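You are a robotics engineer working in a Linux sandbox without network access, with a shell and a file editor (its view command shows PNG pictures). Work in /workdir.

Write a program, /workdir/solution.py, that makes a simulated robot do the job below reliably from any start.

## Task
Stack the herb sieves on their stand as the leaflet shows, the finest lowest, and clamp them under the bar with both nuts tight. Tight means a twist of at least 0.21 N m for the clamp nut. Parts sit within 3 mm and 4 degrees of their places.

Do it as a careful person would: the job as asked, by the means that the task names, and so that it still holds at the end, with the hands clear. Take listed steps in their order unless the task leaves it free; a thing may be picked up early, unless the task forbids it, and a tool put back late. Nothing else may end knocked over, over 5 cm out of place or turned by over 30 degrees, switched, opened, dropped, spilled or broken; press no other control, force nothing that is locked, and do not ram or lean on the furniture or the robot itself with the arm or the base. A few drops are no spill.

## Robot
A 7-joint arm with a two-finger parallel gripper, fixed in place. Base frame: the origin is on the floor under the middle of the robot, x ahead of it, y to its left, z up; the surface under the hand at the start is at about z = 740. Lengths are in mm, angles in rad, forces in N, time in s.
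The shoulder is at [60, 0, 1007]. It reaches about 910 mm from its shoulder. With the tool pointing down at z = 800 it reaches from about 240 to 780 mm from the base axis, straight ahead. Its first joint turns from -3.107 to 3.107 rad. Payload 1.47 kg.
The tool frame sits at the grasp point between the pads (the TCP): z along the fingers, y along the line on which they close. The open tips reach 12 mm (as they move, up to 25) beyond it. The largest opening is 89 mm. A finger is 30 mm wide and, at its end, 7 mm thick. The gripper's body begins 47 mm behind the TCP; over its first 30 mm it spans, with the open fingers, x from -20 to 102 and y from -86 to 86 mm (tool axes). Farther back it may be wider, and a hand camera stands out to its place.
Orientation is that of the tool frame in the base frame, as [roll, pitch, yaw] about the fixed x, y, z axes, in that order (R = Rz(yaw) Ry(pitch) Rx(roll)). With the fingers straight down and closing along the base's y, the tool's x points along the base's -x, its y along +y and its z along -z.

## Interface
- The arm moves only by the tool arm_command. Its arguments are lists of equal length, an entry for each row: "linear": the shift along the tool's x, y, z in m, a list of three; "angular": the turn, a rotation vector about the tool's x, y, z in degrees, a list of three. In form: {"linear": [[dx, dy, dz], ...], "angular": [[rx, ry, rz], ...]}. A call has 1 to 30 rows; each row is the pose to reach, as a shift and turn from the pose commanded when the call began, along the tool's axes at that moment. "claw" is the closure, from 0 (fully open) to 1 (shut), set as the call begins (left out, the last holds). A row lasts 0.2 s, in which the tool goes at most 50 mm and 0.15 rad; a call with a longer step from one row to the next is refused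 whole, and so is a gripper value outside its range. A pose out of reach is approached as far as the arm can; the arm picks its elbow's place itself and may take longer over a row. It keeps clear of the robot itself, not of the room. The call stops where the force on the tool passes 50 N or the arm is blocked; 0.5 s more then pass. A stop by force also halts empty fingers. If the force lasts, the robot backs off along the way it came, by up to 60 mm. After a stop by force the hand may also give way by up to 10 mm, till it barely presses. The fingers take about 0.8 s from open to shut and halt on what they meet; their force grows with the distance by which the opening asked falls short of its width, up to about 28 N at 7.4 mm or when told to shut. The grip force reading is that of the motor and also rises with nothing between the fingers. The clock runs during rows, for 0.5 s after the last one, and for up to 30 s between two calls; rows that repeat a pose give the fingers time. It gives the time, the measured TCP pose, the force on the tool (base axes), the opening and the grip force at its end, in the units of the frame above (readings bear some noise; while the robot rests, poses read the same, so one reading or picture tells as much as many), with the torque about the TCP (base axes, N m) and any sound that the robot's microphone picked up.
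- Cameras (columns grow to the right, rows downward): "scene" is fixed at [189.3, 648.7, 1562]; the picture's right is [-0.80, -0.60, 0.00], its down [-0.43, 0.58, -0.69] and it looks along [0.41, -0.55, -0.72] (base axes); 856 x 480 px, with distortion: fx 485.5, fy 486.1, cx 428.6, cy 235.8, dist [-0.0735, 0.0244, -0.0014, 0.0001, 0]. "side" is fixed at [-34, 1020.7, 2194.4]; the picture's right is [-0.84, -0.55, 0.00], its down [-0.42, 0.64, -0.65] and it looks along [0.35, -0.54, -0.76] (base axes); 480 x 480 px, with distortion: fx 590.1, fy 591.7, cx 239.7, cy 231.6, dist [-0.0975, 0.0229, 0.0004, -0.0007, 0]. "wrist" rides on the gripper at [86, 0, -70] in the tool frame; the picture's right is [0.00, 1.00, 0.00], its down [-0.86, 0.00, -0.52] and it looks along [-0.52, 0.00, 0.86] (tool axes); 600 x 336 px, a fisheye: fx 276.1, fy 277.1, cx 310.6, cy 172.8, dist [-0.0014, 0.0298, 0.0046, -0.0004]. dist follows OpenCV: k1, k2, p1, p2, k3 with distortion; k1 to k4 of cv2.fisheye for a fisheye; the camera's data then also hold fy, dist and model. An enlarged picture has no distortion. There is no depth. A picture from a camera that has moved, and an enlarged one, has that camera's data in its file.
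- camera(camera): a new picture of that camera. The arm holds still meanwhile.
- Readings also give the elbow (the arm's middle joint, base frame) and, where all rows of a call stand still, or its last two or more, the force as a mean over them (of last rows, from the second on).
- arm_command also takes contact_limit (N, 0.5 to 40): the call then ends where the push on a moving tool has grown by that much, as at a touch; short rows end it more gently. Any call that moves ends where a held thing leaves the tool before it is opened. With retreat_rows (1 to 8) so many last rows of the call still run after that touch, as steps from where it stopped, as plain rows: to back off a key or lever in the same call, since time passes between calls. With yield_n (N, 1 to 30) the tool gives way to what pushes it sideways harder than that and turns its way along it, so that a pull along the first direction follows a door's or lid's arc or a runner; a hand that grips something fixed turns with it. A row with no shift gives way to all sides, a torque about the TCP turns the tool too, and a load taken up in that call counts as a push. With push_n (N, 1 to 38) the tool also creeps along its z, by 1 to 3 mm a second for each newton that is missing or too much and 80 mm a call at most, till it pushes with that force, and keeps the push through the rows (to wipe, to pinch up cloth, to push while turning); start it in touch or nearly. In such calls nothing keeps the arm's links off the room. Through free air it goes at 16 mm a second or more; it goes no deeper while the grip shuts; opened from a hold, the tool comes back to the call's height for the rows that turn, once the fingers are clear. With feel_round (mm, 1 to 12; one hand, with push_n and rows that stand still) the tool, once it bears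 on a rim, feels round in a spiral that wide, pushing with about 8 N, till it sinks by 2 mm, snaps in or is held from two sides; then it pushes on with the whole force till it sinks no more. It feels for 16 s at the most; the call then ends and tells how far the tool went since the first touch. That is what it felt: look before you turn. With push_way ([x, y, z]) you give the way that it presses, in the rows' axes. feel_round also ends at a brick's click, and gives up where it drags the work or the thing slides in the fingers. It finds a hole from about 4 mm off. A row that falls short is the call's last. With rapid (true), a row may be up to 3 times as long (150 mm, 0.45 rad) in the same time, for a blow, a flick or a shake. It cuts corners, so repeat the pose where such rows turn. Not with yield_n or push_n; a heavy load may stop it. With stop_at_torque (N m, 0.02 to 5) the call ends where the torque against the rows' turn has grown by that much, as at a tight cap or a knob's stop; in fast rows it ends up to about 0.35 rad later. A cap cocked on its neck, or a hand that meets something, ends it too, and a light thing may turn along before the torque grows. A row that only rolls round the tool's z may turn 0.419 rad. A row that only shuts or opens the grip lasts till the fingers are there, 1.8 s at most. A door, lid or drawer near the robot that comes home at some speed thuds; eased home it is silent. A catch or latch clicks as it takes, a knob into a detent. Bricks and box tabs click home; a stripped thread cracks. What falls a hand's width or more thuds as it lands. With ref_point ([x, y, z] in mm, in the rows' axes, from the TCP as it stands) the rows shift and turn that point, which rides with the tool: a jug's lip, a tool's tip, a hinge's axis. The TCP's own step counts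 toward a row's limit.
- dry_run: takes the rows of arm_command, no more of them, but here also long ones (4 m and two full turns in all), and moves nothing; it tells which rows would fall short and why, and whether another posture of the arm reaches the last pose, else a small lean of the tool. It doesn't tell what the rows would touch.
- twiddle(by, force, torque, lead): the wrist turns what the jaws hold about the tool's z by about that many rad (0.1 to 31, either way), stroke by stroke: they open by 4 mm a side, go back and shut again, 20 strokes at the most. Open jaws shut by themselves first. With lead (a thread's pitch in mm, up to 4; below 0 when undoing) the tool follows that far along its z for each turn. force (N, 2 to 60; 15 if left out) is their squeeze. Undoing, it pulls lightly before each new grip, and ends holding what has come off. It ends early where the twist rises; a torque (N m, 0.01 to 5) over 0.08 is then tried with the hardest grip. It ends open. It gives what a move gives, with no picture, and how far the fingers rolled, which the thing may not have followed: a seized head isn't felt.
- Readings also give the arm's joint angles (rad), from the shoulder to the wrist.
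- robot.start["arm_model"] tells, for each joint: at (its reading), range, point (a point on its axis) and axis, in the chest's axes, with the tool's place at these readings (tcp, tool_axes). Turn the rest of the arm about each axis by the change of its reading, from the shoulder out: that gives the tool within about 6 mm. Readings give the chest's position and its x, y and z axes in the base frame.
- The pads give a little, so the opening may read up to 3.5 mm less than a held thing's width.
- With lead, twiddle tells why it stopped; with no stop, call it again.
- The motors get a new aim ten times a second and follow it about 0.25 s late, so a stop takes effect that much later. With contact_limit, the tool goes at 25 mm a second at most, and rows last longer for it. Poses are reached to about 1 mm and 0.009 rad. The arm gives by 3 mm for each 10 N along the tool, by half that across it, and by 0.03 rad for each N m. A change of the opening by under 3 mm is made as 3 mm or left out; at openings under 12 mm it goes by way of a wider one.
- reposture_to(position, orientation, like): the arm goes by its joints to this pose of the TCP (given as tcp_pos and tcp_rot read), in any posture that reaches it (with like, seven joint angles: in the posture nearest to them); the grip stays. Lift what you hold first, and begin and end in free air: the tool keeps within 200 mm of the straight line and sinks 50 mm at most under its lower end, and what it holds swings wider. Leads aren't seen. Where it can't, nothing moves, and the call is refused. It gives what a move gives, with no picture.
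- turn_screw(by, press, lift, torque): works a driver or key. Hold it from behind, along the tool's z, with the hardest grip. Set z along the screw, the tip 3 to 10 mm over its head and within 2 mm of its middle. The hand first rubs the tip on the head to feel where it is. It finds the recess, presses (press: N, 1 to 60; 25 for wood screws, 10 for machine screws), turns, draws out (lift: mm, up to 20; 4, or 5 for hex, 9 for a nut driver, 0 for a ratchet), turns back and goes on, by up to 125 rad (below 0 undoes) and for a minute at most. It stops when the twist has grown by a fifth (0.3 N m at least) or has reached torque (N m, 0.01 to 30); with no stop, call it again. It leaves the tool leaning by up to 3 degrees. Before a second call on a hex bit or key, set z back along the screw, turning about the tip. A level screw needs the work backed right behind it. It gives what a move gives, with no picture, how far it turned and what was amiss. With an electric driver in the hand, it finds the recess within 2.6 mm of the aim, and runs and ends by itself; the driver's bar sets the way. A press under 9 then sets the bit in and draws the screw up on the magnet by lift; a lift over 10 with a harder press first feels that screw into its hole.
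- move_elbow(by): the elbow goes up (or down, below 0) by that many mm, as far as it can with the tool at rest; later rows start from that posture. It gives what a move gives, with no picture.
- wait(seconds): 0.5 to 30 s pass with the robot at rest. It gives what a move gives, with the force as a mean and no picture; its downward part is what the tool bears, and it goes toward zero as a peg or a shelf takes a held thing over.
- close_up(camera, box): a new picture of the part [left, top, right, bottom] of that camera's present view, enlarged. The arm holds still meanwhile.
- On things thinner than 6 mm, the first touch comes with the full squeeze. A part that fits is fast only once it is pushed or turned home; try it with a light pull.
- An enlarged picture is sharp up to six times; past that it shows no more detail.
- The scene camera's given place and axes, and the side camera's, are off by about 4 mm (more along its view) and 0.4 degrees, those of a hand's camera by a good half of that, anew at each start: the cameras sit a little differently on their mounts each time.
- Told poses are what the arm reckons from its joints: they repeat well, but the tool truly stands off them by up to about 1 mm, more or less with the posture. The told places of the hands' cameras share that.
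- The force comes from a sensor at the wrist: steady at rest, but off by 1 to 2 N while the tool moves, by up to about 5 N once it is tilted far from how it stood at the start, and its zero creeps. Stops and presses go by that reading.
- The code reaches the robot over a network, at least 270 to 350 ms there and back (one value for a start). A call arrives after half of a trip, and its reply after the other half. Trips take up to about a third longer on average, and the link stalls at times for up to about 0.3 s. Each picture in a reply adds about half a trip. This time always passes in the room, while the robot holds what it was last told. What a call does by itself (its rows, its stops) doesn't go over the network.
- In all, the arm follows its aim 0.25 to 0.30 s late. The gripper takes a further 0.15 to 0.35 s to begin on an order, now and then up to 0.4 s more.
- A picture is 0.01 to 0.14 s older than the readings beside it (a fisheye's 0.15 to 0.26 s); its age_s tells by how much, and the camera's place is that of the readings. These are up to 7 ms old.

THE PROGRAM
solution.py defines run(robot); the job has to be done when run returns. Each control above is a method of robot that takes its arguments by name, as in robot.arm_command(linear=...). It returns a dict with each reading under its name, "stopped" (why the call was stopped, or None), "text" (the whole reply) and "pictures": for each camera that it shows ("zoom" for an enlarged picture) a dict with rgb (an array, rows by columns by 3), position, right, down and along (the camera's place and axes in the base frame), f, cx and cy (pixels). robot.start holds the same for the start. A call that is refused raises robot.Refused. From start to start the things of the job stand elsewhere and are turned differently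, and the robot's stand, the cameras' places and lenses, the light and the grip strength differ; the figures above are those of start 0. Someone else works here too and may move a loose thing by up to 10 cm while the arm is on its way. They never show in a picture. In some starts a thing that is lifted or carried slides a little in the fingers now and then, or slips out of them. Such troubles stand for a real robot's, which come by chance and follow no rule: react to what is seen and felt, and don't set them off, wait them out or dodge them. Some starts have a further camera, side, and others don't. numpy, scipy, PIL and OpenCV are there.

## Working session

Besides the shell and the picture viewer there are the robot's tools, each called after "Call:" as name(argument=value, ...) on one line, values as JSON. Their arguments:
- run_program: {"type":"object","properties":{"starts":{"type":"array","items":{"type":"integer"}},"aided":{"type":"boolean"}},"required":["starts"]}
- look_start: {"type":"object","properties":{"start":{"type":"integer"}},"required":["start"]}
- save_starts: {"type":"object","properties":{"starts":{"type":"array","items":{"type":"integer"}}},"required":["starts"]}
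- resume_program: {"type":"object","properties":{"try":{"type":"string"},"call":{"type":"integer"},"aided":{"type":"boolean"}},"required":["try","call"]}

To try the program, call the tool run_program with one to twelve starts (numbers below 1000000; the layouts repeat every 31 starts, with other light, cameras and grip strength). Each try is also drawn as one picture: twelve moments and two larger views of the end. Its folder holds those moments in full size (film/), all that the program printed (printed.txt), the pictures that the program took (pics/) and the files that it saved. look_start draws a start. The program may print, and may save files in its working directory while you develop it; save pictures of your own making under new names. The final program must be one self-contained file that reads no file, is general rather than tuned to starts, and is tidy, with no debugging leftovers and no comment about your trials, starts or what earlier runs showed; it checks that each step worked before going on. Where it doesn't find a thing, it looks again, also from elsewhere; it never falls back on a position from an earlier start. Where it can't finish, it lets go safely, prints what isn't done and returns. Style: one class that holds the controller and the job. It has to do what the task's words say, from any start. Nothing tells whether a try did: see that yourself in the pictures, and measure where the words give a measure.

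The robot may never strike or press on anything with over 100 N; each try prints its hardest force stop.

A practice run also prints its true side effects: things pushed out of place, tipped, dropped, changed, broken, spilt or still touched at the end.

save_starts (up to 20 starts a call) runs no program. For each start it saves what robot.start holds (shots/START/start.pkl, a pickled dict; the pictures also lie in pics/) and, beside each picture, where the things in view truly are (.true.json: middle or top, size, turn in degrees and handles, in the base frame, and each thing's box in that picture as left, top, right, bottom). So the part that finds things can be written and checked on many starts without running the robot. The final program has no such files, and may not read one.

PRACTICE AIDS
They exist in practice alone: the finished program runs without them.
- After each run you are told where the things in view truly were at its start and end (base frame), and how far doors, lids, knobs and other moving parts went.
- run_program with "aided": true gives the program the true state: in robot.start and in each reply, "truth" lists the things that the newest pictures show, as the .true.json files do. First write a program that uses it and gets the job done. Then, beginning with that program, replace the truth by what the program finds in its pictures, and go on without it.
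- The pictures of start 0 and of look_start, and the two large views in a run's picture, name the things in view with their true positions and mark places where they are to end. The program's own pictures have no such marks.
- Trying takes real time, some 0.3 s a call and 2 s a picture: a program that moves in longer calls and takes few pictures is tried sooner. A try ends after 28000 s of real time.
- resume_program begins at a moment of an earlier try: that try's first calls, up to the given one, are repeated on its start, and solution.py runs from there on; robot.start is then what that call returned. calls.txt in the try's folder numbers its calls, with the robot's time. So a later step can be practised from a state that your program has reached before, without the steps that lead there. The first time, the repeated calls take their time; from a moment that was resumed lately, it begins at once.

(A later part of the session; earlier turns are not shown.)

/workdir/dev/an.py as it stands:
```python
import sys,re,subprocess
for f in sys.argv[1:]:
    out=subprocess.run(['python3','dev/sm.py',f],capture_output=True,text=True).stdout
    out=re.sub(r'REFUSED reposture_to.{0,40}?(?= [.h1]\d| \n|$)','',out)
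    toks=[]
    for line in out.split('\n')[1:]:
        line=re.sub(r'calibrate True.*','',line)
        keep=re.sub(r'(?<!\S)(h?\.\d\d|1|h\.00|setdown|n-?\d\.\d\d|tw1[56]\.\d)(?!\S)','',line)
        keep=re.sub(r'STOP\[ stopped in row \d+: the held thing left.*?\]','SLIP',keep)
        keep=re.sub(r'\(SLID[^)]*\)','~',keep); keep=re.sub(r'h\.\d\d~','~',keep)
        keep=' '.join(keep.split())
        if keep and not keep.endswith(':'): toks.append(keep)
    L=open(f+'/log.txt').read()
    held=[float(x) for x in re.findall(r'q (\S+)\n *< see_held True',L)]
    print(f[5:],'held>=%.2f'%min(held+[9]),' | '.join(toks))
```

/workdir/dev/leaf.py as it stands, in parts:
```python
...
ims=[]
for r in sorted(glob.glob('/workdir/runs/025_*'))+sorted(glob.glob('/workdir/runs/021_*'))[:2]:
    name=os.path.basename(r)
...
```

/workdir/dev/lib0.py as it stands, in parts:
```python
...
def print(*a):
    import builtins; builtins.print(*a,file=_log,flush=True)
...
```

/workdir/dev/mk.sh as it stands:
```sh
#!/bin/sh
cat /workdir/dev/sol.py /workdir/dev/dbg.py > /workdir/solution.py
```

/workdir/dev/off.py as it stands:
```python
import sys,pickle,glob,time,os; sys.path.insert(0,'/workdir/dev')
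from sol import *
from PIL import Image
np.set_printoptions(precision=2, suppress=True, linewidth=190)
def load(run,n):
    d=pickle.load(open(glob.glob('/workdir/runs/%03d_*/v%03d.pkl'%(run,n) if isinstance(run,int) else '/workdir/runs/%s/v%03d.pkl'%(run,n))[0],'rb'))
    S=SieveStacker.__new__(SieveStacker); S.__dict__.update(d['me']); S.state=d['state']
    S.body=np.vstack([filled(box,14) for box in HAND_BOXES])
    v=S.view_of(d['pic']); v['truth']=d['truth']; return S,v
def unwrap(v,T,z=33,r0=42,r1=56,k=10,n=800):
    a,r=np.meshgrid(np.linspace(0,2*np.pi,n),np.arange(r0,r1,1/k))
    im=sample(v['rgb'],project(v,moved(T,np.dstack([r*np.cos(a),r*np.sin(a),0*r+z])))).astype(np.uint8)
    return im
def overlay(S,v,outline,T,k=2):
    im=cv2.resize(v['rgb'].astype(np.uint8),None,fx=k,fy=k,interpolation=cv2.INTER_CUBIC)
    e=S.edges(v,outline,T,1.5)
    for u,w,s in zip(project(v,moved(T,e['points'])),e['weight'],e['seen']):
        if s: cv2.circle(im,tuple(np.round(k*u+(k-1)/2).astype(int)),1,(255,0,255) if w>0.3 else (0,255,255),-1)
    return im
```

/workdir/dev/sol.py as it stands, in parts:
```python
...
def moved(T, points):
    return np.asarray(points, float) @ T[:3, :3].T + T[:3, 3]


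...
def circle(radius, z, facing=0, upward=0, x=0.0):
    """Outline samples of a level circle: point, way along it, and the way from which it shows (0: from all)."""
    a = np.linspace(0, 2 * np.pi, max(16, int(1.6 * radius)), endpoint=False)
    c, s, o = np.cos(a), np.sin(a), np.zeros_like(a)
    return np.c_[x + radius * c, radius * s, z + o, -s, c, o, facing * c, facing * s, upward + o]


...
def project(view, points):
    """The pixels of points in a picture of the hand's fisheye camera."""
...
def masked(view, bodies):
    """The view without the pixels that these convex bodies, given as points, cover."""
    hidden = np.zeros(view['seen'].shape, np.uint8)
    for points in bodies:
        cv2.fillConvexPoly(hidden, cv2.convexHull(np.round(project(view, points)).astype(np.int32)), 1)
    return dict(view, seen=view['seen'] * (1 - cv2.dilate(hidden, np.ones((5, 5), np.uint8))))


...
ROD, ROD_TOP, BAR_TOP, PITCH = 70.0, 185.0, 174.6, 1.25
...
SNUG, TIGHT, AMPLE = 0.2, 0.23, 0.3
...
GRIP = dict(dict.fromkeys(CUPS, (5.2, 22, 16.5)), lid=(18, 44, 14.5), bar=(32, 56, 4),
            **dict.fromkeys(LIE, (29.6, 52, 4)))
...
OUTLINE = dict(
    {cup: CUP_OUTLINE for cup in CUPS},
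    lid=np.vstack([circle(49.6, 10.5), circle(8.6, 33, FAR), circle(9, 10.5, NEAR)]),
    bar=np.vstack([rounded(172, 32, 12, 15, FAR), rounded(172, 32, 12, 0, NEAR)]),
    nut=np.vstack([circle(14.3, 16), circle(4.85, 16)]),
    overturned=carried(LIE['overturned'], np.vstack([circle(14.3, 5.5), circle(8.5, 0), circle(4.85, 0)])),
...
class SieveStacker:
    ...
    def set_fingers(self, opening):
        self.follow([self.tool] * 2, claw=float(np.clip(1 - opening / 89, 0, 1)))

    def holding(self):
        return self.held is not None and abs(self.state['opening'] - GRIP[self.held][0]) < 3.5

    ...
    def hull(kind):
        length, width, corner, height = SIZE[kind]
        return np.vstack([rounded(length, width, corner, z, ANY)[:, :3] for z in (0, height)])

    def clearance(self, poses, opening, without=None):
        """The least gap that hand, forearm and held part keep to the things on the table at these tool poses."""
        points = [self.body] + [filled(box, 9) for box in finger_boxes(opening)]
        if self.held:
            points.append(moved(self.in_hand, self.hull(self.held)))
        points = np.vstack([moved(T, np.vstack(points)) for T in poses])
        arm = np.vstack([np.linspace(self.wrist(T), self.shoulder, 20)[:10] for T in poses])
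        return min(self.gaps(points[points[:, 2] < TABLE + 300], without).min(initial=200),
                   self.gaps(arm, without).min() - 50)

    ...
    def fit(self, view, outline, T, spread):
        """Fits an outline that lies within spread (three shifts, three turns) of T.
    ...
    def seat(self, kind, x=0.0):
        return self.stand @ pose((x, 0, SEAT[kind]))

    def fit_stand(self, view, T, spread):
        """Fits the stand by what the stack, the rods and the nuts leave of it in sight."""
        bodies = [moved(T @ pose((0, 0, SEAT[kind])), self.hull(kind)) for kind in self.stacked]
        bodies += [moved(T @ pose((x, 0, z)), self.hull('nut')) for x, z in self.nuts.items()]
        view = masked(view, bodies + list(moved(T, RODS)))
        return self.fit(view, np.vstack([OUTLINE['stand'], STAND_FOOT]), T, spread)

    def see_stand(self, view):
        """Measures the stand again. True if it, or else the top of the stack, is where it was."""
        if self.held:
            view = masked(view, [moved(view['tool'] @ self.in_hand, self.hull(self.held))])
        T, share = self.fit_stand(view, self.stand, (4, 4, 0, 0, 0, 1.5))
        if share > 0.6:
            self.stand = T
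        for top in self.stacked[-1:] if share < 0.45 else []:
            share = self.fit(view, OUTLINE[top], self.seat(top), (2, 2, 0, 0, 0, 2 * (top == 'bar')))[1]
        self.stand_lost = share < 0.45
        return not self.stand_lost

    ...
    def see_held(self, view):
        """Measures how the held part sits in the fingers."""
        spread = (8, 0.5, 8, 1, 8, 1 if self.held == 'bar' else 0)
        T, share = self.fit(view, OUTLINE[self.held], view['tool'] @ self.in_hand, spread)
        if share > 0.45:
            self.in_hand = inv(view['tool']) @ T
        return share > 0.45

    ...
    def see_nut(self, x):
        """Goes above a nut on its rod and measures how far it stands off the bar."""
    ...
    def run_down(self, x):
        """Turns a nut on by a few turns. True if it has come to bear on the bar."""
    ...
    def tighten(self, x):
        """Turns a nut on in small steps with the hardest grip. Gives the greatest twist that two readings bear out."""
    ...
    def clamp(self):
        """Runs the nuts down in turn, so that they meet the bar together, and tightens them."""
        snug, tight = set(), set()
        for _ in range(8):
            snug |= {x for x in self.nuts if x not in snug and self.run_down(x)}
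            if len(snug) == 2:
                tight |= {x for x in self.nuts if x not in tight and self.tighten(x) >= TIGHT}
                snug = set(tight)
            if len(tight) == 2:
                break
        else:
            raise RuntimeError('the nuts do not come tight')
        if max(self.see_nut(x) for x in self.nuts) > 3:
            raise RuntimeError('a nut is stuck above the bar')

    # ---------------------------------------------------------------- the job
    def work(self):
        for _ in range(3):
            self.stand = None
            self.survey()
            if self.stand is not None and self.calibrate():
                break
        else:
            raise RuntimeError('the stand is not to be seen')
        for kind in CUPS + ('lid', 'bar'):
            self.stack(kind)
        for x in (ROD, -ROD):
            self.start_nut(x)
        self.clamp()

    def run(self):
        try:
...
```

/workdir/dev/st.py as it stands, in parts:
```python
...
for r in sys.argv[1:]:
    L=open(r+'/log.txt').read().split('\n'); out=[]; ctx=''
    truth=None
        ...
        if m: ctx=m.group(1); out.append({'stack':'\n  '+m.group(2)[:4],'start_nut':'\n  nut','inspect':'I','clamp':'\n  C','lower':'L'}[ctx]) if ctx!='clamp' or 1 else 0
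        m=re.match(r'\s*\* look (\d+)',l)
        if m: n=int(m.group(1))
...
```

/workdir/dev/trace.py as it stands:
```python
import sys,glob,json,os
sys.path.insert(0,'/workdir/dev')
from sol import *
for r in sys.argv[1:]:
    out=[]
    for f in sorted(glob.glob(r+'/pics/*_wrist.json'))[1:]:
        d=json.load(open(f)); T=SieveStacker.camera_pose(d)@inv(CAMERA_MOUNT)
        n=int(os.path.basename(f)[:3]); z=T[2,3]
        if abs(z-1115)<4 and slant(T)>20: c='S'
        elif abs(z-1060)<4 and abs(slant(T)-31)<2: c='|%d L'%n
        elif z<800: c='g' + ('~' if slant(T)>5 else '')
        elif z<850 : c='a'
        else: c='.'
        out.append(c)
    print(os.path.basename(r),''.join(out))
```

View /tmp/m.png

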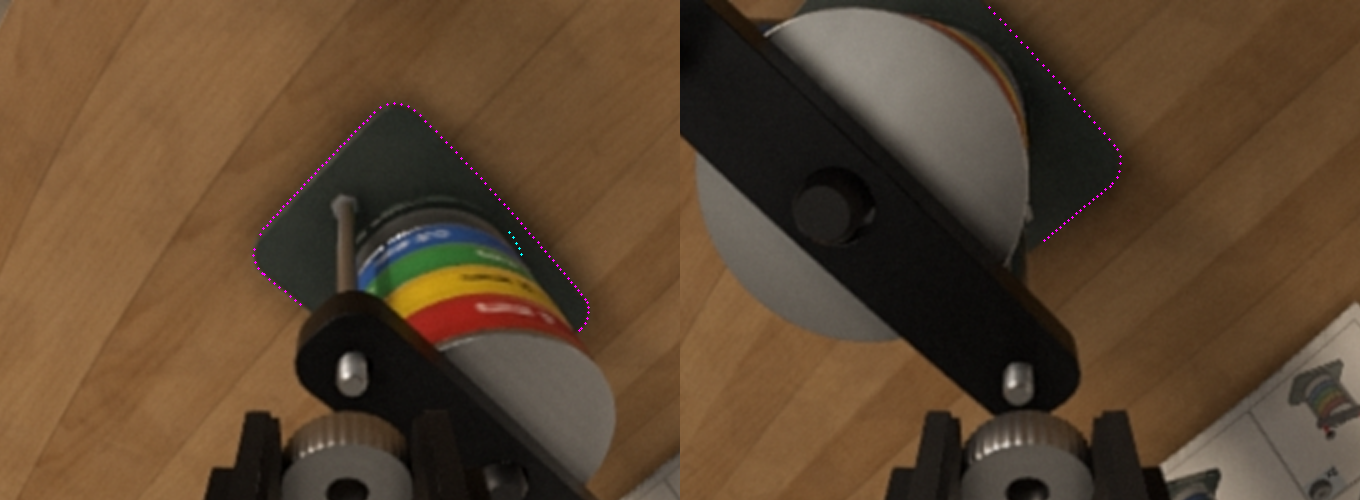

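```bash
cd /workdir/dev; cat > r4.py <<'E'
from off import *
from replay import f
import re
ims=[]
for r in sorted(glob.glob('/workdir/runs/025_*')+glob.glob('/workdir/runs/027_*')):
    run=os.path.basename(r); L=open(r+'/log.txt').read().split('\n'); x=None; out=[]
    for i,l in enumerate(L):
        m=re.match(r'\s*> lower \((-?70)',l)
        if m: x=float(m.group(1))
        if re.match(r'\s*< lower',l): x=None
        m=re.match(r'\s*\* look (\d+)',l)
        if m and x is not None:
            S,v=load(run,int(m.group(1))); T0=S.stand
            S.see_held(v); vm=masked(v,[moved(v['tool']@S.in_hand,S.hull('nut'))])
            Ts,qs=S.fit_stand(vm,T0,(4,4,0,0,0,1.5))
            tip=circle(3,ROD_TOP,x=x)
            Tt,qt=S.fit(vm,tip,T0,(4,4,0,0,0,0))
            a=inv(v['tool'])[:3,:3]
            p0,ps,pt=[moved(T,[x,0,ROD_TOP]) for T in (T0,Ts,Tt)]
            out.append('s%s%.2f t%s%.2f'%(np.round(a@(ps-p0),1)[:2],qs,np.round(a@(pt-p0),1)[:2],qt))
            uv=project(v,pt).astype(int); ims.append(overlay(S,vm,tip,Tt,4)[4*uv[1]-56:4*uv[1]+56,4*uv[0]-56:4*uv[0]+56])
    print(run[4:],' | '.join(out).replace('[ ','[').replace('  ',' '))
while len(ims)%10: ims.append(0*ims[0])
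Image.fromarray(np.vstack([np.hstack(ims[i:i+10]) for i in range(0,len(ims),10)])).save('/tmp/m.png')
E
python3 r4.py
```

```text
start31 s[0.2 -0.2]0.48 t[1.6 1. ]0.77 | s[0.2 -0.2]0.49 t[1.6 1. ]0.66 | s[0.3 0.3]0.99 t[1.7 0.7]0.76 | s[-0.2 0. ]0.99 t[5.3 0.4]0.87
start36 s[-0.2 1. ]0.55 t[5. 2.2]0.74 | s[-0.5 1.3]0.98 t[0.1 1.8]0.69
start39 s[-0.3 0.4]0.97 t[0.9 0. ]0.78 | s[0.1 0.2]0.53 t[1.7 1.4]0.75
start40 s[-0.4 0.1]0.72 t[-0.2 -0.4]0.71 | s[0.2 0.2]0.96 t[0.4 0. ]0.67
start46 s[-0.6 0.2]0.98 t[0.8 1.3]0.86 | s[0.7 0.5]0.52 t[0.9 0.2]0.59
start49 s[-0.2 0.2]0.98 t[1.2 1.2]0.70 | s[0.3 -0.3]0.58 t[1.9 0.8]0.79
start64 s[-0.6 -0.7]0.74 t[1. 0.7]0.65 | s[-0.2 1.1]0.96 t[0.7 0.1]0.67
start69 s[-0. -0.]0.55 t[1.5 1.4]0.86 | s[-0.  0.4]0.98 t[0.8 -0.8]0.82
start75 s[-0.2 -0.7]0.97 t[0.7 0.4]0.65 | s[-0.8 1.8]0.40 t[-0.3 0. ]0.77
start81 s[-0.7 0.3]0.99 t[1.1 1.7]0.71 | s[0.4 0.6]0.16 t[1.9 1.6]0.81
start23 s[-0.6 0.3]0.99 t[0.4 1.1]0.71 | s[0.2 -0. ]0.47 t[1.5 1.1]0.76
start25 s[1.9 1.3]0.93 t[2.4 2.8]0.76 | s[-2.5 -1.4]0.53 t[-1.  0.4]0.87 | s[-2.5 -1.2]0.53 t[0.7 1.4]0.59
```

View /tmp/m.png

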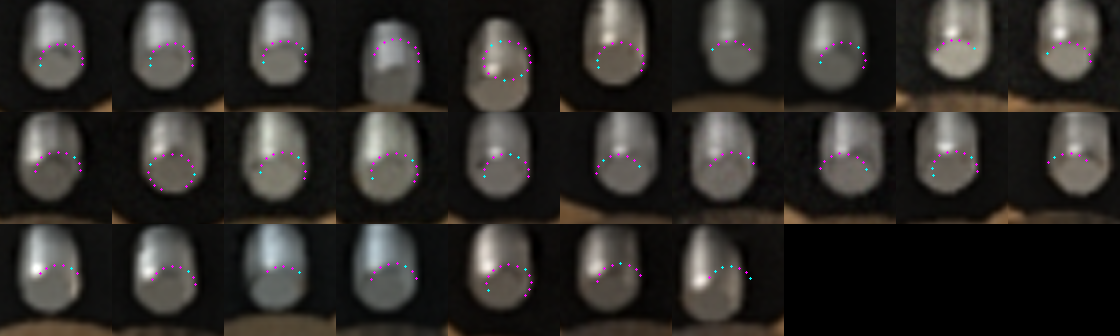

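```bash
cd /workdir && python3 - <<'E'
p='dev/sol.py'; s=open(p).read()
a=s.index("        T, share = self.fit_stand(view, self.stand, (4, 4, 0, 0, 0, 1.5))")
b=s.index("        self.stand_lost = share < 0.45")
s=s[:a]+'''        near, far = (self.fit_stand(view, self.stand, (k, k, 0, 0, 0, k / 2.5)) for k in (1, 4))
        T, share = near if near[1] > max(0.45, far[1] - 0.25) else far
        if share >= 0.45:
            self.stand = T
        elif self.stacked:
            top = self.stacked[-1]
            share = self.fit(view, OUTLINE[top], self.seat(top), (2, 2, 0, 0, 0, 2 * (top == 'bar')))[1]
'''+s[b:]
open(p,'w').write(s)
E
cd dev; cat > r5.py <<'E'
from off import *
from replay import f
import re
from multiprocessing import Pool
def job(r):
    run=os.path.basename(r); L=open(r+'/log.txt').read().split('\n'); out=[]; ctx=''; errs=[]
    for i,l in enumerate(L):
        m=re.match(r'\s*> (lower|inspect|see_nut) \((.*?)\)',l)
        if m: ctx=m.group(1)
        m=re.match(r'\s*\* look (\d+)',l)
        if m: n=int(m.group(1))
        m=re.match(r'\s*~ fit 494 <(\S+) (\S+) .* q (\S+)',l)
        if m and ctx in('lower','see_nut'):
            S,v=load(run,n); T0=S.stand
            if S.held: S.see_held(v); v=masked(v,[moved(v['tool']@S.in_hand,S.hull(S.held))])
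            near,far=(S.fit_stand(v,T0,(k,k,0,0,0,k/2.5)) for k in (1,4))
            T,q=near if near[1]>max(.45,far[1]-.25) else far
            new=T if q>=.45 else T0; old=far[0] if far[1]>.6 else T0
            d=max(norm(moved(new,[x,0,0])-moved(old,[x,0,0])) for x in (70,-70))
            errs.append(max(norm(moved(new,[x,0,0])-moved(T0,[x,0,0])) for x in (70,-70)))
            if d>.7: out.append('%d %s near%s %.2f far%s %.2f'%(n,S.held,np.round((near[0]-T0)[:2,3],1),near[1],np.round((far[0]-T0)[:2,3],1),far[1]))
    return run[4:]+' max%.1f '%max(errs)+' | '.join(out)
with Pool(4) as P:
    for x in P.map(job,sorted(glob.glob('/workdir/runs/025_*')+glob.glob('/workdir/runs/027_*')+glob.glob('/workdir/runs/021_*'))): print(x)
E
OMP_NUM_THREADS=1 python3 r5.py
```

```text
start14 max1.0 
start15 max0.8 
start16 max1.1 65 nut near[0.7 0.3] 0.51 far[0.7 0.4] 0.51
start17 max1.0 59 nut near[-0.   0.6] 0.49 far[-0.1  0.7] 0.49
start18 max1.9 64 nut near[-0.3  1.1] 0.59 far[-0.3  1.2] 0.59
start19 max0.8 
start31 max1.0 
start36 max1.3 50 nut near[0.5 1. ] 0.55 far[0.5 1. ] 0.55
start39 max1.6 
start40 max0.9 
start46 max0.9 55 nut near[0.  0.9] 0.52 far[-0.  1.] 0.52
start49 max1.0 
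start64 max1.5 
start69 max0.8 
start75 max2.4 
start81 max1.6 
start23 max0.8 
start25 max3.1 65 nut near[1.2 2.3] 0.39 far[ 0.8 -2.3] 0.53 | 70 nut near[1.2 2. ] 0.42 far[ 0.9 -2.3] 0.53
```

```bash
cd /workdir && python3 - <<'E'
p='dev/sol.py'; s=open(p).read()
def rep(a,b):
    global s
    assert s.count(a)==1,(s.count(a),a)
    s=s.replace(a,b)
rep('''        if self.held:
            self.set_fingers(GRIP[self.held][0] + 13)
        self.held = None
''','''        if self.held:
            if not self.holding():
                print(f'The {self.held} part has got away from the fingers.')
            self.set_fingers(GRIP[self.held][0] + 13)
        self.held = None
''')
rep('''        """Runs the nuts down in turn, so that they meet the bar together, and tightens them."""
        snug, tight = set(), set()
        for _ in range(8):
            snug |= {x for x in self.nuts if x not in snug and self.run_down(x)}
            if len(snug) == 2:
                tight |= {x for x in self.nuts if x not in tight and self.tighten(x) >= TIGHT}
                snug = set(tight)
            if len(tight) == 2:
                break
        else:
            raise RuntimeError('the nuts do not come tight')
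        if max(self.see_nut(x) for x in self.nuts) > 3:
            raise RuntimeError('a nut is stuck above the bar')
''','''        """Runs the nuts down in turn, so that they meet the bar together, and tightens them. Gives their twists."""
        snug, twists = set(), dict.fromkeys(self.nuts, 0)
        for _ in range(8):
            snug |= {x for x in self.nuts if x not in snug and self.run_down(x)}
            if len(snug) == 2:
                twists.update({x: self.tighten(x) for x in self.nuts if twists[x] < TIGHT})
                snug = {x for x in self.nuts if twists[x] >= TIGHT}
            if min(twists.values()) >= TIGHT:
                break
        else:
            raise RuntimeError('the nuts do not come tight')
        if max(self.see_nut(x) for x in self.nuts) > 3:
            raise RuntimeError('a nut is stuck above the bar')
        return twists.values()
''')
rep('''        self.clamp()

''','''        print('Done: the stack is clamped, with the nuts at {:.2f} and {:.2f} N m.'.format(*self.clamp()))

''')
open(p,'w').write(s)
E
awk 'length>120{print FILENAME":"FNR": "length": "$0}' dev/sol.py; sh dev/mk.sh; python3 -c "import ast;ast.parse(open('solution.py').read())"
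```

```text
(no output)
```

Call:
run_program(starts=[51,52,54,56,59,61,100,203,317,428,555,666], aided=true)

```text
start 51: the program ran to its end; ended at 832 s after 315 calls; force stops 0; side effects: none; picture: runs/028_start51/film.png
truly, at the start (base frame, mm): sieve stand middle [400.0, 65.0, 832.0], turned 72.0 degrees; catch pan middle [421.0, -556.0, 756.0], turned -61.0 degrees; blue sieve middle [624.0, 64.0, 756.0], turned -52.0 degrees; green sieve middle [508.0, -360.0, 756.0], turned 79.0 degrees; yellow sieve middle [699.0, -339.0, 756.0], turned -101.0 degrees; red sieve middle [631.0, -611.0, 756.0], turned -107.0 degrees; sieve lid middle [510.0, -120.0, 756.0], turned 105.0 degrees; clamp bar middle [679.0, -163.0, 747.0], turned -85.0 degrees; clamp nut middle [540.0, 316.0, 748.0], turned 107.0 degrees; clamp nut middle [666.0, 302.0, 748.0], turned 79.0 degrees
truly, at the end (base frame, mm): sieve stand middle [400.0, 65.0, 832.0], turned 72.0 degrees; catch pan middle [400.0, 65.0, 775.0], turned -114.0 degrees; blue sieve middle [400.0, 65.0, 801.0], turned -166.0 degrees; green sieve middle [399.0, 65.0, 827.0], turned -174.0 degrees; yellow sieve middle [399.0, 65.0, 853.0], turned 29.0 degrees; red sieve middle [400.0, 65.0, 879.0], turned 13.0 degrees; sieve lid middle [399.0, 65.0, 906.0], turned -169.0 degrees; clamp bar middle [400.0, 66.0, 907.0], turned 71.0 degrees; clamp nut middle [422.0, 131.0, 923.0], turned 143.0 degrees; clamp nut middle [378.0, -2.0, 923.0], turned -165.0 degrees
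Done: the stack is clamped, with the nuts at 0.31 and 0.30 N m.

start 52: the program ran to its end; ended at 885 s after 370 calls; force stops 0; side effects: none; picture: runs/028_start52/film.png
truly, at the start (base frame, mm): sieve stand middle [591.0, -21.0, 832.0], turned -28.0 degrees; catch pan middle [537.0, -416.0, 756.0], turned 50.0 degrees; blue sieve middle [474.0, 252.0, 756.0], turned -98.0 degrees; green sieve middle [515.0, -208.0, 756.0], turned 74.0 degrees; yellow sieve middle [727.0, -273.0, 756.0], turned 9.0 degrees; red sieve middle [715.0, -471.0, 756.0], turned -154.0 degrees; sieve lid middle [717.0, 294.0, 756.0], turned 85.0 degrees; clamp bar middle [533.0, 137.0, 747.0], turned -169.0 degrees; clamp nut middle [487.0, 348.0, 748.0], turned 152.0 degrees; clamp nut middle [776.0, 457.0, 748.0], turned -156.0 degrees
truly, at the end (base frame, mm): sieve stand middle [591.0, -21.0, 832.0], turned -28.0 degrees; catch pan middle [592.0, -21.0, 775.0], turned 66.0 degrees; blue sieve middle [592.0, -21.0, 801.0], turned -157.0 degrees; green sieve middle [591.0, -21.0, 827.0], turned 70.0 degrees; yellow sieve middle [591.0, -21.0, 853.0], turned 17.0 degrees; red sieve middle [591.0, -21.0, 879.0], turned -143.0 degrees; sieve lid middle [590.0, -21.0, 906.0], turned 32.0 degrees; clamp bar middle [591.0, -21.0, 907.0], turned 151.0 degrees; clamp nut middle [529.0, 12.0, 923.0], turned -152.0 degrees; clamp nut middle [652.0, -54.0, 923.0], turned -82.0 degrees; leaflet middle [919.0, -81.0, 873.0], turned -92.0 degrees
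Done: the stack is clamped, with the nuts at 0.28 and 0.27 N m.

start 54: the program ran to its end; ended at 808 s after 326 calls; force stops 0; side effects: none; picture: runs/028_start54/film.png
truly, at the start (base frame, mm): sieve stand middle [474.0, 10.0, 832.0], turned 110.0 degrees; catch pan middle [396.0, -383.0, 756.0], turned -21.0 degrees; blue sieve middle [497.0, 263.0, 756.0], turned -162.0 degrees; green sieve middle [546.0, -267.0, 756.0], turned -66.0 degrees; yellow sieve middle [686.0, -244.0, 756.0], turned -80.0 degrees; red sieve middle [686.0, -445.0, 756.0], turned 116.0 degrees; sieve lid middle [792.0, 290.0, 756.0], turned 56.0 degrees; clamp bar middle [684.0, -49.0, 747.0], turned -99.0 degrees; clamp nut middle [598.0, 291.0, 748.0], turned -172.0 degrees; clamp nut middle [652.0, 152.0, 748.0], turned 120.0 degrees
truly, at the end (base frame, mm): sieve stand middle [474.0, 10.0, 832.0], turned 110.0 degrees; catch pan middle [474.0, 10.0, 775.0], turned -43.0 degrees; blue sieve middle [474.0, 11.0, 801.0], turned -82.0 degrees; green sieve middle [474.0, 10.0, 827.0], turned 73.0 degrees; yellow sieve middle [474.0, 10.0, 853.0], turned -128.0 degrees; red sieve middle [473.0, 10.0, 879.0], turned 85.0 degrees; sieve lid middle [473.0, 10.0, 906.0], turned -46.0 degrees; clamp bar middle [473.0, 10.0, 907.0], turned 110.0 degrees; clamp nut middle [450.0, 76.0, 923.0], turned -94.0 degrees; clamp nut middle [497.0, -56.0, 923.0], turned -139.0 degrees; leaflet middle [887.0, -35.0, 873.0], turned -91.0 degrees
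Done: the stack is clamped, with the nuts at 0.39 and 0.30 N m.

start 56: the program ran to its end; ended at 838 s after 346 calls; force stops 0; side effects: none; picture: runs/028_start56/film.png
truly, at the start (base frame, mm): sieve stand middle [495.0, -122.0, 832.0], turned -4.0 degrees; catch pan middle [403.0, -422.0, 756.0], turned -162.0 degrees; blue sieve middle [615.0, 67.0, 756.0], turned -102.0 degrees; green sieve middle [509.0, -273.0, 756.0], turned -13.0 degrees; yellow sieve middle [658.0, -320.0, 756.0], turned -84.0 degrees; red sieve middle [602.0, -477.0, 756.0], turned 23.0 degrees; sieve lid middle [758.0, 242.0, 756.0], turned -28.0 degrees; clamp bar middle [725.0, 10.0, 747.0], turned 83.0 degrees; clamp nut middle [486.0, -14.0, 748.0], turned -11.0 degrees; clamp nut middle [630.0, 251.0, 748.0], turned -166.0 degrees
truly, at the end (base frame, mm): sieve stand middle [495.0, -122.0, 832.0], turned -4.0 degrees; catch pan middle [495.0, -122.0, 775.0], turned -115.0 degrees; blue sieve middle [495.0, -122.0, 801.0], turned -116.0 degrees; green sieve middle [495.0, -123.0, 827.0], turned 16.0 degrees; yellow sieve middle [495.0, -122.0, 853.0], turned -59.0 degrees; red sieve middle [495.0, -123.0, 879.0], turned 30.0 degrees; sieve lid middle [494.0, -123.0, 906.0], turned -51.0 degrees; clamp bar middle [495.0, -122.0, 907.0], turned -4.0 degrees; clamp nut middle [425.0, -118.0, 923.0], turned -148.0 degrees; clamp nut middle [565.0, -126.0, 923.0], turned -92.0 degrees; leaflet middle [879.0, -212.0, 873.0], turned -87.0 degrees
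Done: the stack is clamped, with the nuts at 0.31 and 0.31 N m.

start 59: the program ran to its end; ended at 844 s after 335 calls; force stops 0; side effects: none; picture: runs/028_start59/film.png
truly, at the start (base frame, mm): sieve stand middle [471.0, -65.0, 832.0], turned -117.0 degrees; catch pan middle [363.0, -417.0, 756.0], turned -55.0 degrees; blue sieve middle [742.0, 392.0, 756.0], turned 124.0 degrees; green sieve middle [539.0, -267.0, 756.0], turned 97.0 degrees; yellow sieve middle [675.0, -251.0, 756.0], turned -73.0 degrees; red sieve middle [839.0, -371.0, 756.0], turned -66.0 degrees; sieve lid middle [525.0, 297.0, 756.0], turned 2.0 degrees; clamp bar middle [677.0, -44.0, 747.0], turned 98.0 degrees; clamp nut middle [644.0, 118.0, 748.0], turned -176.0 degrees; clamp nut middle [480.0, 105.0, 748.0], turned -114.0 degrees
truly, at the end (base frame, mm): sieve stand middle [471.0, -65.0, 832.0], turned -117.0 degrees; catch pan middle [471.0, -65.0, 775.0], turned -120.0 degrees; blue sieve middle [471.0, -64.0, 801.0], turned 160.0 degrees; green sieve middle [471.0, -65.0, 827.0], turned -171.0 degrees; yellow sieve middle [471.0, -65.0, 853.0], turned 11.0 degrees; red sieve middle [470.0, -65.0, 879.0], turned 25.0 degrees; sieve lid middle [470.0, -65.0, 906.0], turned 32.0 degrees; clamp bar middle [470.0, -64.0, 907.0], turned -117.0 degrees; clamp nut middle [503.0, -3.0, 923.0], turned -92.0 degrees; clamp nut middle [439.0, -127.0, 923.0], turned -66.0 degrees
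Done: the stack is clamped, with the nuts at 0.31 and 0.35 N m.

start 61: the program ran to its end; ended at 821 s after 324 calls; force stops 0; side effects: none; picture: runs/028_start61/film.png
truly, at the start (base frame, mm): sieve stand middle [487.0, 18.0, 832.0], turned -133.0 degrees; catch pan middle [383.0, -322.0, 756.0], turned 137.0 degrees; blue sieve middle [488.0, 281.0, 756.0], turned -74.0 degrees; green sieve middle [532.0, -176.0, 756.0], turned -16.0 degrees; yellow sieve middle [667.0, -239.0, 756.0], turned -86.0 degrees; red sieve middle [707.0, -465.0, 756.0], turned 146.0 degrees; sieve lid middle [718.0, 323.0, 756.0], turned -6.0 degrees; clamp bar middle [703.0, -69.0, 747.0], turned -67.0 degrees; clamp nut middle [427.0, 173.0, 748.0], turned -102.0 degrees; clamp nut middle [509.0, 451.0, 748.0], turned 176.0 degrees
truly, at the end (base frame, mm): sieve stand middle [487.0, 18.0, 832.0], turned -133.0 degrees; catch pan middle [487.0, 18.0, 775.0], turned -129.0 degrees; blue sieve middle [487.0, 18.0, 801.0], turned 117.0 degrees; green sieve middle [487.0, 19.0, 827.0], turned 52.0 degrees; yellow sieve middle [487.0, 18.0, 853.0], turned -18.0 degrees; red sieve middle [488.0, 18.0, 879.0], turned -127.0 degrees; sieve lid middle [487.0, 19.0, 906.0], turned 14.0 degrees; clamp bar middle [486.0, 19.0, 907.0], turned 47.0 degrees; clamp nut middle [438.0, -33.0, 923.0], turned -22.0 degrees; clamp nut middle [535.0, 69.0, 923.0], turned -113.0 degrees
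Done: the stack is clamped, with the nuts at 0.33 and 0.36 N m.

start 100: the program ran to its end; ended at 769 s after 320 calls; force stops 0; side effects: none; picture: runs/028_start100/film.png
truly, at the start (base frame, mm): sieve stand middle [510.0, -5.0, 832.0], turned 18.0 degrees; catch pan middle [515.0, -444.0, 756.0], turned 77.0 degrees; blue sieve middle [460.0, 201.0, 756.0], turned 162.0 degrees; green sieve middle [484.0, -253.0, 756.0], turned 13.0 degrees; yellow sieve middle [656.0, -297.0, 756.0], turned 30.0 degrees; red sieve middle [821.0, -396.0, 756.0], turned -166.0 degrees; sieve lid middle [797.0, 311.0, 756.0], turned -8.0 degrees; clamp bar middle [697.0, -32.0, 747.0], turned 108.0 degrees; clamp nut middle [562.0, 387.0, 748.0], turned 174.0 degrees; clamp nut middle [626.0, 368.0, 748.0], turned 132.0 degrees
truly, at the end (base frame, mm): sieve stand middle [510.0, -5.0, 832.0], turned 18.0 degrees; catch pan middle [510.0, -5.0, 775.0], turned 139.0 degrees; blue sieve middle [510.0, -5.0, 801.0], turned 153.0 degrees; green sieve middle [510.0, -5.0, 827.0], turned 62.0 degrees; yellow sieve middle [510.0, -4.0, 853.0], turned 73.0 degrees; red sieve middle [510.0, -5.0, 879.0], turned -113.0 degrees; sieve lid middle [509.0, -5.0, 906.0], turned -14.0 degrees; clamp bar middle [510.0, -4.0, 907.0], turned -162.0 degrees; clamp nut middle [577.0, 16.0, 923.0], turned -91.0 degrees; clamp nut middle [444.0, -27.0, 923.0], turned -150.0 degrees
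Done: the stack is clamped, with the nuts at 0.34 and 0.32 N m.

start 203: the program ran to its end; ended at 836 s after 337 calls; force stops 0; side effects: none; picture: runs/028_start203/film.png
truly, at the start (base frame, mm): sieve stand middle [554.0, -29.0, 832.0], turned 177.0 degrees; catch pan middle [503.0, -359.0, 756.0], turned 98.0 degrees; blue sieve middle [497.0, 203.0, 756.0], turned -99.0 degrees; green sieve middle [527.0, -203.0, 756.0], turned 35.0 degrees; yellow sieve middle [725.0, -204.0, 756.0], turned 166.0 degrees; red sieve middle [829.0, -357.0, 756.0], turned -120.0 degrees; sieve lid middle [713.0, 158.0, 756.0], turned -85.0 degrees; clamp bar middle [744.0, -3.0, 747.0], turned -81.0 degrees; clamp nut middle [472.0, 340.0, 748.0], turned -178.0 degrees; clamp nut middle [666.0, 321.0, 748.0], turned -69.0 degrees
truly, at the end (base frame, mm): sieve stand middle [554.0, -29.0, 832.0], turned 177.0 degrees; catch pan middle [554.0, -28.0, 775.0], turned 134.0 degrees; blue sieve middle [554.0, -29.0, 801.0], turned -128.0 degrees; green sieve middle [555.0, -29.0, 827.0], turned 54.0 degrees; yellow sieve middle [555.0, -28.0, 853.0], turned 180.0 degrees; red sieve middle [554.0, -28.0, 879.0], turned -101.0 degrees; sieve lid middle [554.0, -28.0, 906.0], turned -102.0 degrees; clamp bar middle [555.0, -29.0, 907.0], turned -3.0 degrees; clamp nut middle [484.0, -26.0, 923.0], turned -107.0 degrees; clamp nut middle [624.0, -32.0, 923.0], turned 158.0 degrees
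Done: the stack is clamped, with the nuts at 0.29 and 0.30 N m.

start 317: the program ran to its end; ended at 806 s after 338 calls; force stops 0; side effects: none; picture: runs/028_start317/film.png
truly, at the start (base frame, mm): sieve stand middle [510.0, -5.0, 832.0], turned 18.0 degrees; catch pan middle [515.0, -444.0, 756.0], turned 77.0 degrees; blue sieve middle [460.0, 201.0, 756.0], turned 162.0 degrees; green sieve middle [484.0, -253.0, 756.0], turned 13.0 degrees; yellow sieve middle [656.0, -297.0, 756.0], turned 30.0 degrees; red sieve middle [821.0, -396.0, 756.0], turned -166.0 degrees; sieve lid middle [797.0, 311.0, 756.0], turned -8.0 degrees; clamp bar middle [697.0, -32.0, 747.0], turned 108.0 degrees; clamp nut middle [562.0, 387.0, 748.0], turned 174.0 degrees; clamp nut middle [626.0, 368.0, 748.0], turned 132.0 degrees
truly, at the end (base frame, mm): sieve stand middle [510.0, -5.0, 832.0], turned 18.0 degrees; catch pan middle [510.0, -5.0, 775.0], turned 140.0 degrees; blue sieve middle [510.0, -5.0, 801.0], turned 154.0 degrees; green sieve middle [510.0, -6.0, 827.0], turned 61.0 degrees; yellow sieve middle [510.0, -6.0, 853.0], turned 73.0 degrees; red sieve middle [509.0, -6.0, 879.0], turned -126.0 degrees; sieve lid middle [510.0, -5.0, 906.0], turned -14.0 degrees; clamp bar middle [510.0, -5.0, 907.0], turned -163.0 degrees; clamp nut middle [577.0, 16.0, 923.0], turned -98.0 degrees; clamp nut middle [443.0, -27.0, 923.0], turned -142.0 degrees
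Done: the stack is clamped, with the nuts at 0.29 and 0.31 N m.

start 428: the program ran to its end; ended at 794 s after 322 calls; force stops 0; side effects: none; picture: runs/028_start428/film.png
truly, at the start (base frame, mm): sieve stand middle [495.0, -122.0, 832.0], turned -4.0 degrees; catch pan middle [404.0, -422.0, 756.0], turned -162.0 degrees; blue sieve middle [614.0, 67.0, 756.0], turned -102.0 degrees; green sieve middle [509.0, -272.0, 756.0], turned -13.0 degrees; yellow sieve middle [658.0, -320.0, 756.0], turned -84.0 degrees; red sieve middle [603.0, -476.0, 756.0], turned 23.0 degrees; sieve lid middle [758.0, 242.0, 756.0], turned -28.0 degrees; clamp bar middle [725.0, 10.0, 747.0], turned 83.0 degrees; clamp nut middle [486.0, -14.0, 748.0], turned -11.0 degrees; clamp nut middle [630.0, 251.0, 748.0], turned -166.0 degrees
truly, at the end (base frame, mm): sieve stand middle [495.0, -122.0, 832.0], turned -4.0 degrees; catch pan middle [495.0, -122.0, 775.0], turned -115.0 degrees; blue sieve middle [495.0, -122.0, 801.0], turned -113.0 degrees; green sieve middle [495.0, -122.0, 827.0], turned 16.0 degrees; yellow sieve middle [495.0, -122.0, 853.0], turned -59.0 degrees; red sieve middle [495.0, -122.0, 879.0], turned 91.0 degrees; sieve lid middle [494.0, -122.0, 906.0], turned -52.0 degrees; clamp bar middle [495.0, -121.0, 907.0], turned -4.0 degrees; clamp nut middle [564.0, -126.0, 923.0], turned -135.0 degrees; clamp nut middle [425.0, -117.0, 923.0], turned -111.0 degrees; leaflet middle [879.0, -212.0, 873.0], turned -87.0 degrees
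Done: the stack is clamped, with the nuts at 0.32 and 0.33 N m.

start 555: the program ran to its end; ended at 806 s after 326 calls; force stops 0; side effects: none; picture: runs/028_start555/film.png
truly, at the start (base frame, mm): sieve stand middle [471.0, -65.0, 832.0], turned -117.0 degrees; catch pan middle [363.0, -417.0, 756.0], turned -55.0 degrees; blue sieve middle [742.0, 392.0, 756.0], turned 124.0 degrees; green sieve middle [539.0, -267.0, 756.0], turned 97.0 degrees; yellow sieve middle [675.0, -251.0, 756.0], turned -73.0 degrees; red sieve middle [839.0, -371.0, 756.0], turned -66.0 degrees; sieve lid middle [525.0, 297.0, 756.0], turned 2.0 degrees; clamp bar middle [677.0, -44.0, 747.0], turned 98.0 degrees; clamp nut middle [644.0, 118.0, 748.0], turned -176.0 degrees; clamp nut middle [480.0, 105.0, 748.0], turned -114.0 degrees
truly, at the end (base frame, mm): sieve stand middle [471.0, -65.0, 832.0], turned -117.0 degrees; catch pan middle [471.0, -65.0, 775.0], turned -119.0 degrees; blue sieve middle [471.0, -65.0, 801.0], turned 160.0 degrees; green sieve middle [471.0, -65.0, 827.0], turned -170.0 degrees; yellow sieve middle [471.0, -65.0, 853.0], turned 12.0 degrees; red sieve middle [471.0, -66.0, 879.0], turned 26.0 degrees; sieve lid middle [471.0, -65.0, 906.0], turned 32.0 degrees; clamp bar middle [471.0, -65.0, 907.0], turned -118.0 degrees; clamp nut middle [503.0, -3.0, 923.0], turned -85.0 degrees; clamp nut middle [439.0, -127.0, 923.0], turned -60.0 degrees
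Done: the stack is clamped, with the nuts at 0.33 and 0.31 N m.

start 666: the program ran to its end; ended at 760 s after 298 calls; force stops 0; side effects: none; picture: runs/028_start666/film.png
truly, at the start (base frame, mm): sieve stand middle [444.0, -155.0, 832.0], turned -10.0 degrees; catch pan middle [419.0, -523.0, 756.0], turned -164.0 degrees; blue sieve middle [585.0, 80.0, 756.0], turned -56.0 degrees; green sieve middle [472.0, -359.0, 756.0], turned -148.0 degrees; yellow sieve middle [676.0, -379.0, 756.0], turned -122.0 degrees; red sieve middle [660.0, -597.0, 756.0], turned 102.0 degrees; sieve lid middle [353.0, 242.0, 756.0], turned -106.0 degrees; clamp bar middle [667.0, -155.0, 747.0], turned 123.0 degrees; clamp nut middle [714.0, 211.0, 748.0], turned -160.0 degrees; clamp nut middle [605.0, -25.0, 748.0], turned -25.0 degrees
truly, at the end (base frame, mm): sieve stand middle [444.0, -155.0, 832.0], turned -10.0 degrees; catch pan middle [444.0, -155.0, 775.0], turned -120.0 degrees; blue sieve middle [445.0, -155.0, 801.0], turned -76.0 degrees; green sieve middle [444.0, -155.0, 827.0], turned -118.0 degrees; yellow sieve middle [444.0, -155.0, 853.0], turned -70.0 degrees; red sieve middle [444.0, -155.0, 879.0], turned 135.0 degrees; sieve lid middle [444.0, -154.0, 906.0], turned -156.0 degrees; clamp bar middle [444.0, -155.0, 907.0], turned 170.0 degrees; clamp nut middle [513.0, -167.0, 923.0], turned -84.0 degrees; clamp nut middle [375.0, -142.0, 923.0], turned 57.0 degrees; leaflet middle [879.0, -195.0, 873.0], turned -90.0 degrees
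Done: the stack is clamped, with the nuts at 0.33 and 0.30 N m.
```

```bash
cd /workdir; python3 dev/an.py runs/028_*; python3 dev/trace.py runs/028_*
```

```text
028_start100 held>=0.76 clamp@407: tw15.8T tw0.29T TIGHT0.34 TIGHT0.32 cpu 23.7
028_start203 held>=0.76 70.00@295: PICK-FAIL(L526) | -70.00@362: SURVEY | clamp@423: tw2.42T tw0.17T TIGHT0.29 TIGHT0.30 cpu 26.5
028_start317 held>=0.67 clamp@421: tw0.19T tw0.19T TIGHT0.29 TIGHT0.31 cpu 24.9
028_start428 held>=0.74 clamp@430: tw15.6T tw0.01T TIGHT0.32 TIGHT0.33 cpu 25.2
028_start51 held>=0.69 70.00@314: ~ | clamp@414: tw13.2 tw13.2 tw1.36T tw4.13T TIGHT0.31 TIGHT0.30 cpu 23.9
028_start52 held>=0.71 pan@40: PICK-FAIL(L53) | clamp@472: tw0.19T tw0.17T TIGHT0.28 TIGHT0.27 cpu 26.3
028_start54 held>=0.74 lid@233: PICK-FAIL(L424) | clamp@443: tw15.8T tw0.29T TIGHT0.39 TIGHT0.30 cpu 24.5
028_start555 held>=0.71 blue@69: PICK-FAIL(L112) | clamp@445: tw15.9T tw0.17T TIGHT0.33 TIGHT0.31 cpu 22.6
028_start56 held>=0.73 blue@68: ~ | clamp@467: tw0.19T tw0.17T TIGHT0.31 TIGHT0.31 cpu 25.4
028_start59 held>=0.70 blue@69: PICK-FAIL(L112) | green@150: ~ | yellow@184: ~ | bar@318: ~ | clamp@458: tw0.01T tw0.03T TIGHT0.31 TIGHT0.35 cpu 23.0
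028_start61 held>=0.51 pan@34: ~ | blue@75: ~ ~ | clamp@450: tw15.9T tw0.12T TIGHT0.33 TIGHT0.36 cpu 23.8
028_start666 held>=0.70 clamp@381: tw0.29T tw0.01T TIGHT0.33 TIGHT0.30 cpu 22.2
028_start100 SSS....|24 Laga.|52 Lag..|79 Lag..|105 Lag..|130 Lag~|150 Lag..|175 Lag~|194 Lag..|218 Lag..|242 Laag.|269 Laag..........
028_start203 SSS....|24 Laga.|50 Lag..|75 Lag..|102 Lag..|126 Lag~|146 Lag..|170 Lag..|194 Lag..|218 Laag|232 Laag.|260 LSSS|269 Laag...........
028_start317 SSS....|25 Laga.|53 Lag..|80 Lag..|106 Lag..|132 Lag~|151 Lag..|176 Lag~|197 Lag..|221 Lag..|246 Laag.|272 Laag...........
028_start428 SSS....|24 Laga.|49 Lag..|78 Lag..|104 Lag..|128 Lag..|152 Lag~|171 Lag..|196 Lag..|220 Laag.|249 Laag~|274 Laag..........
028_start51 SSS....|25 Laga.|51 Lag..|79 Lag..|103 Lag..|128 Lag~|148 Lag..|172 Lag..|196 Lag..|222 Laag.|250 Laag...........
028_start52 SSS....|25 La|34 Laga.|59 Lag..|85 Lag..|111 Lag..|135 Lag~|155 Lag..|178 Lag~|197 Lag..|222 Lag..|246 Laag.|273 Laag~|294 Laag...........
028_start54 SSS....|23 Laga.|49 Lag..|75 Lag..|103 Lag..|128 Lag~|147 Lag..|171 Lag~|190 La|198 Lag..|222 Lag..|246 Laag.|274 Laag..........
028_start555 SSS....|24 Laga.|50 La|59 Lag~|80 Lag..|109 Lag..|133 Lag..|158 Lag~|177 Lag..|202 Lag..|226 Lag..|250 Laag.|278 Laag..........
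028_start56 SSS....|23 Laga.|50 Lag..|79 Lag..|105 Lag..|129 Lag..|153 Lag~|173 Lag..|197 Lag|216 Lag..|241 Laag~|267 Laag.|295 Laag...........
028_start59 SSS....|24 Laga.|50 La|60 Lag~|82 Lag..|110 Lag..|135 Lag..|160 Lag~|179 Lag..|204 Lag..|228 Lag..|252 Laag.|280 Laag...........
028_start61 SSS....|24 Lagaa.|55 Lag...|87 Lag..|112 Lag..|137 Lag~|157 Lag..|180 Lag~|199 Lag..|223 Lag..|247 Laag.|274 Laag..........
028_start666 SSS....|23 Laga.|48 Lag..|73 Lag..|99 Lag..|124 Lag~|144 Lag..|167 Lag..|192 Lag..|216 Laag.|245 Laag...........
```

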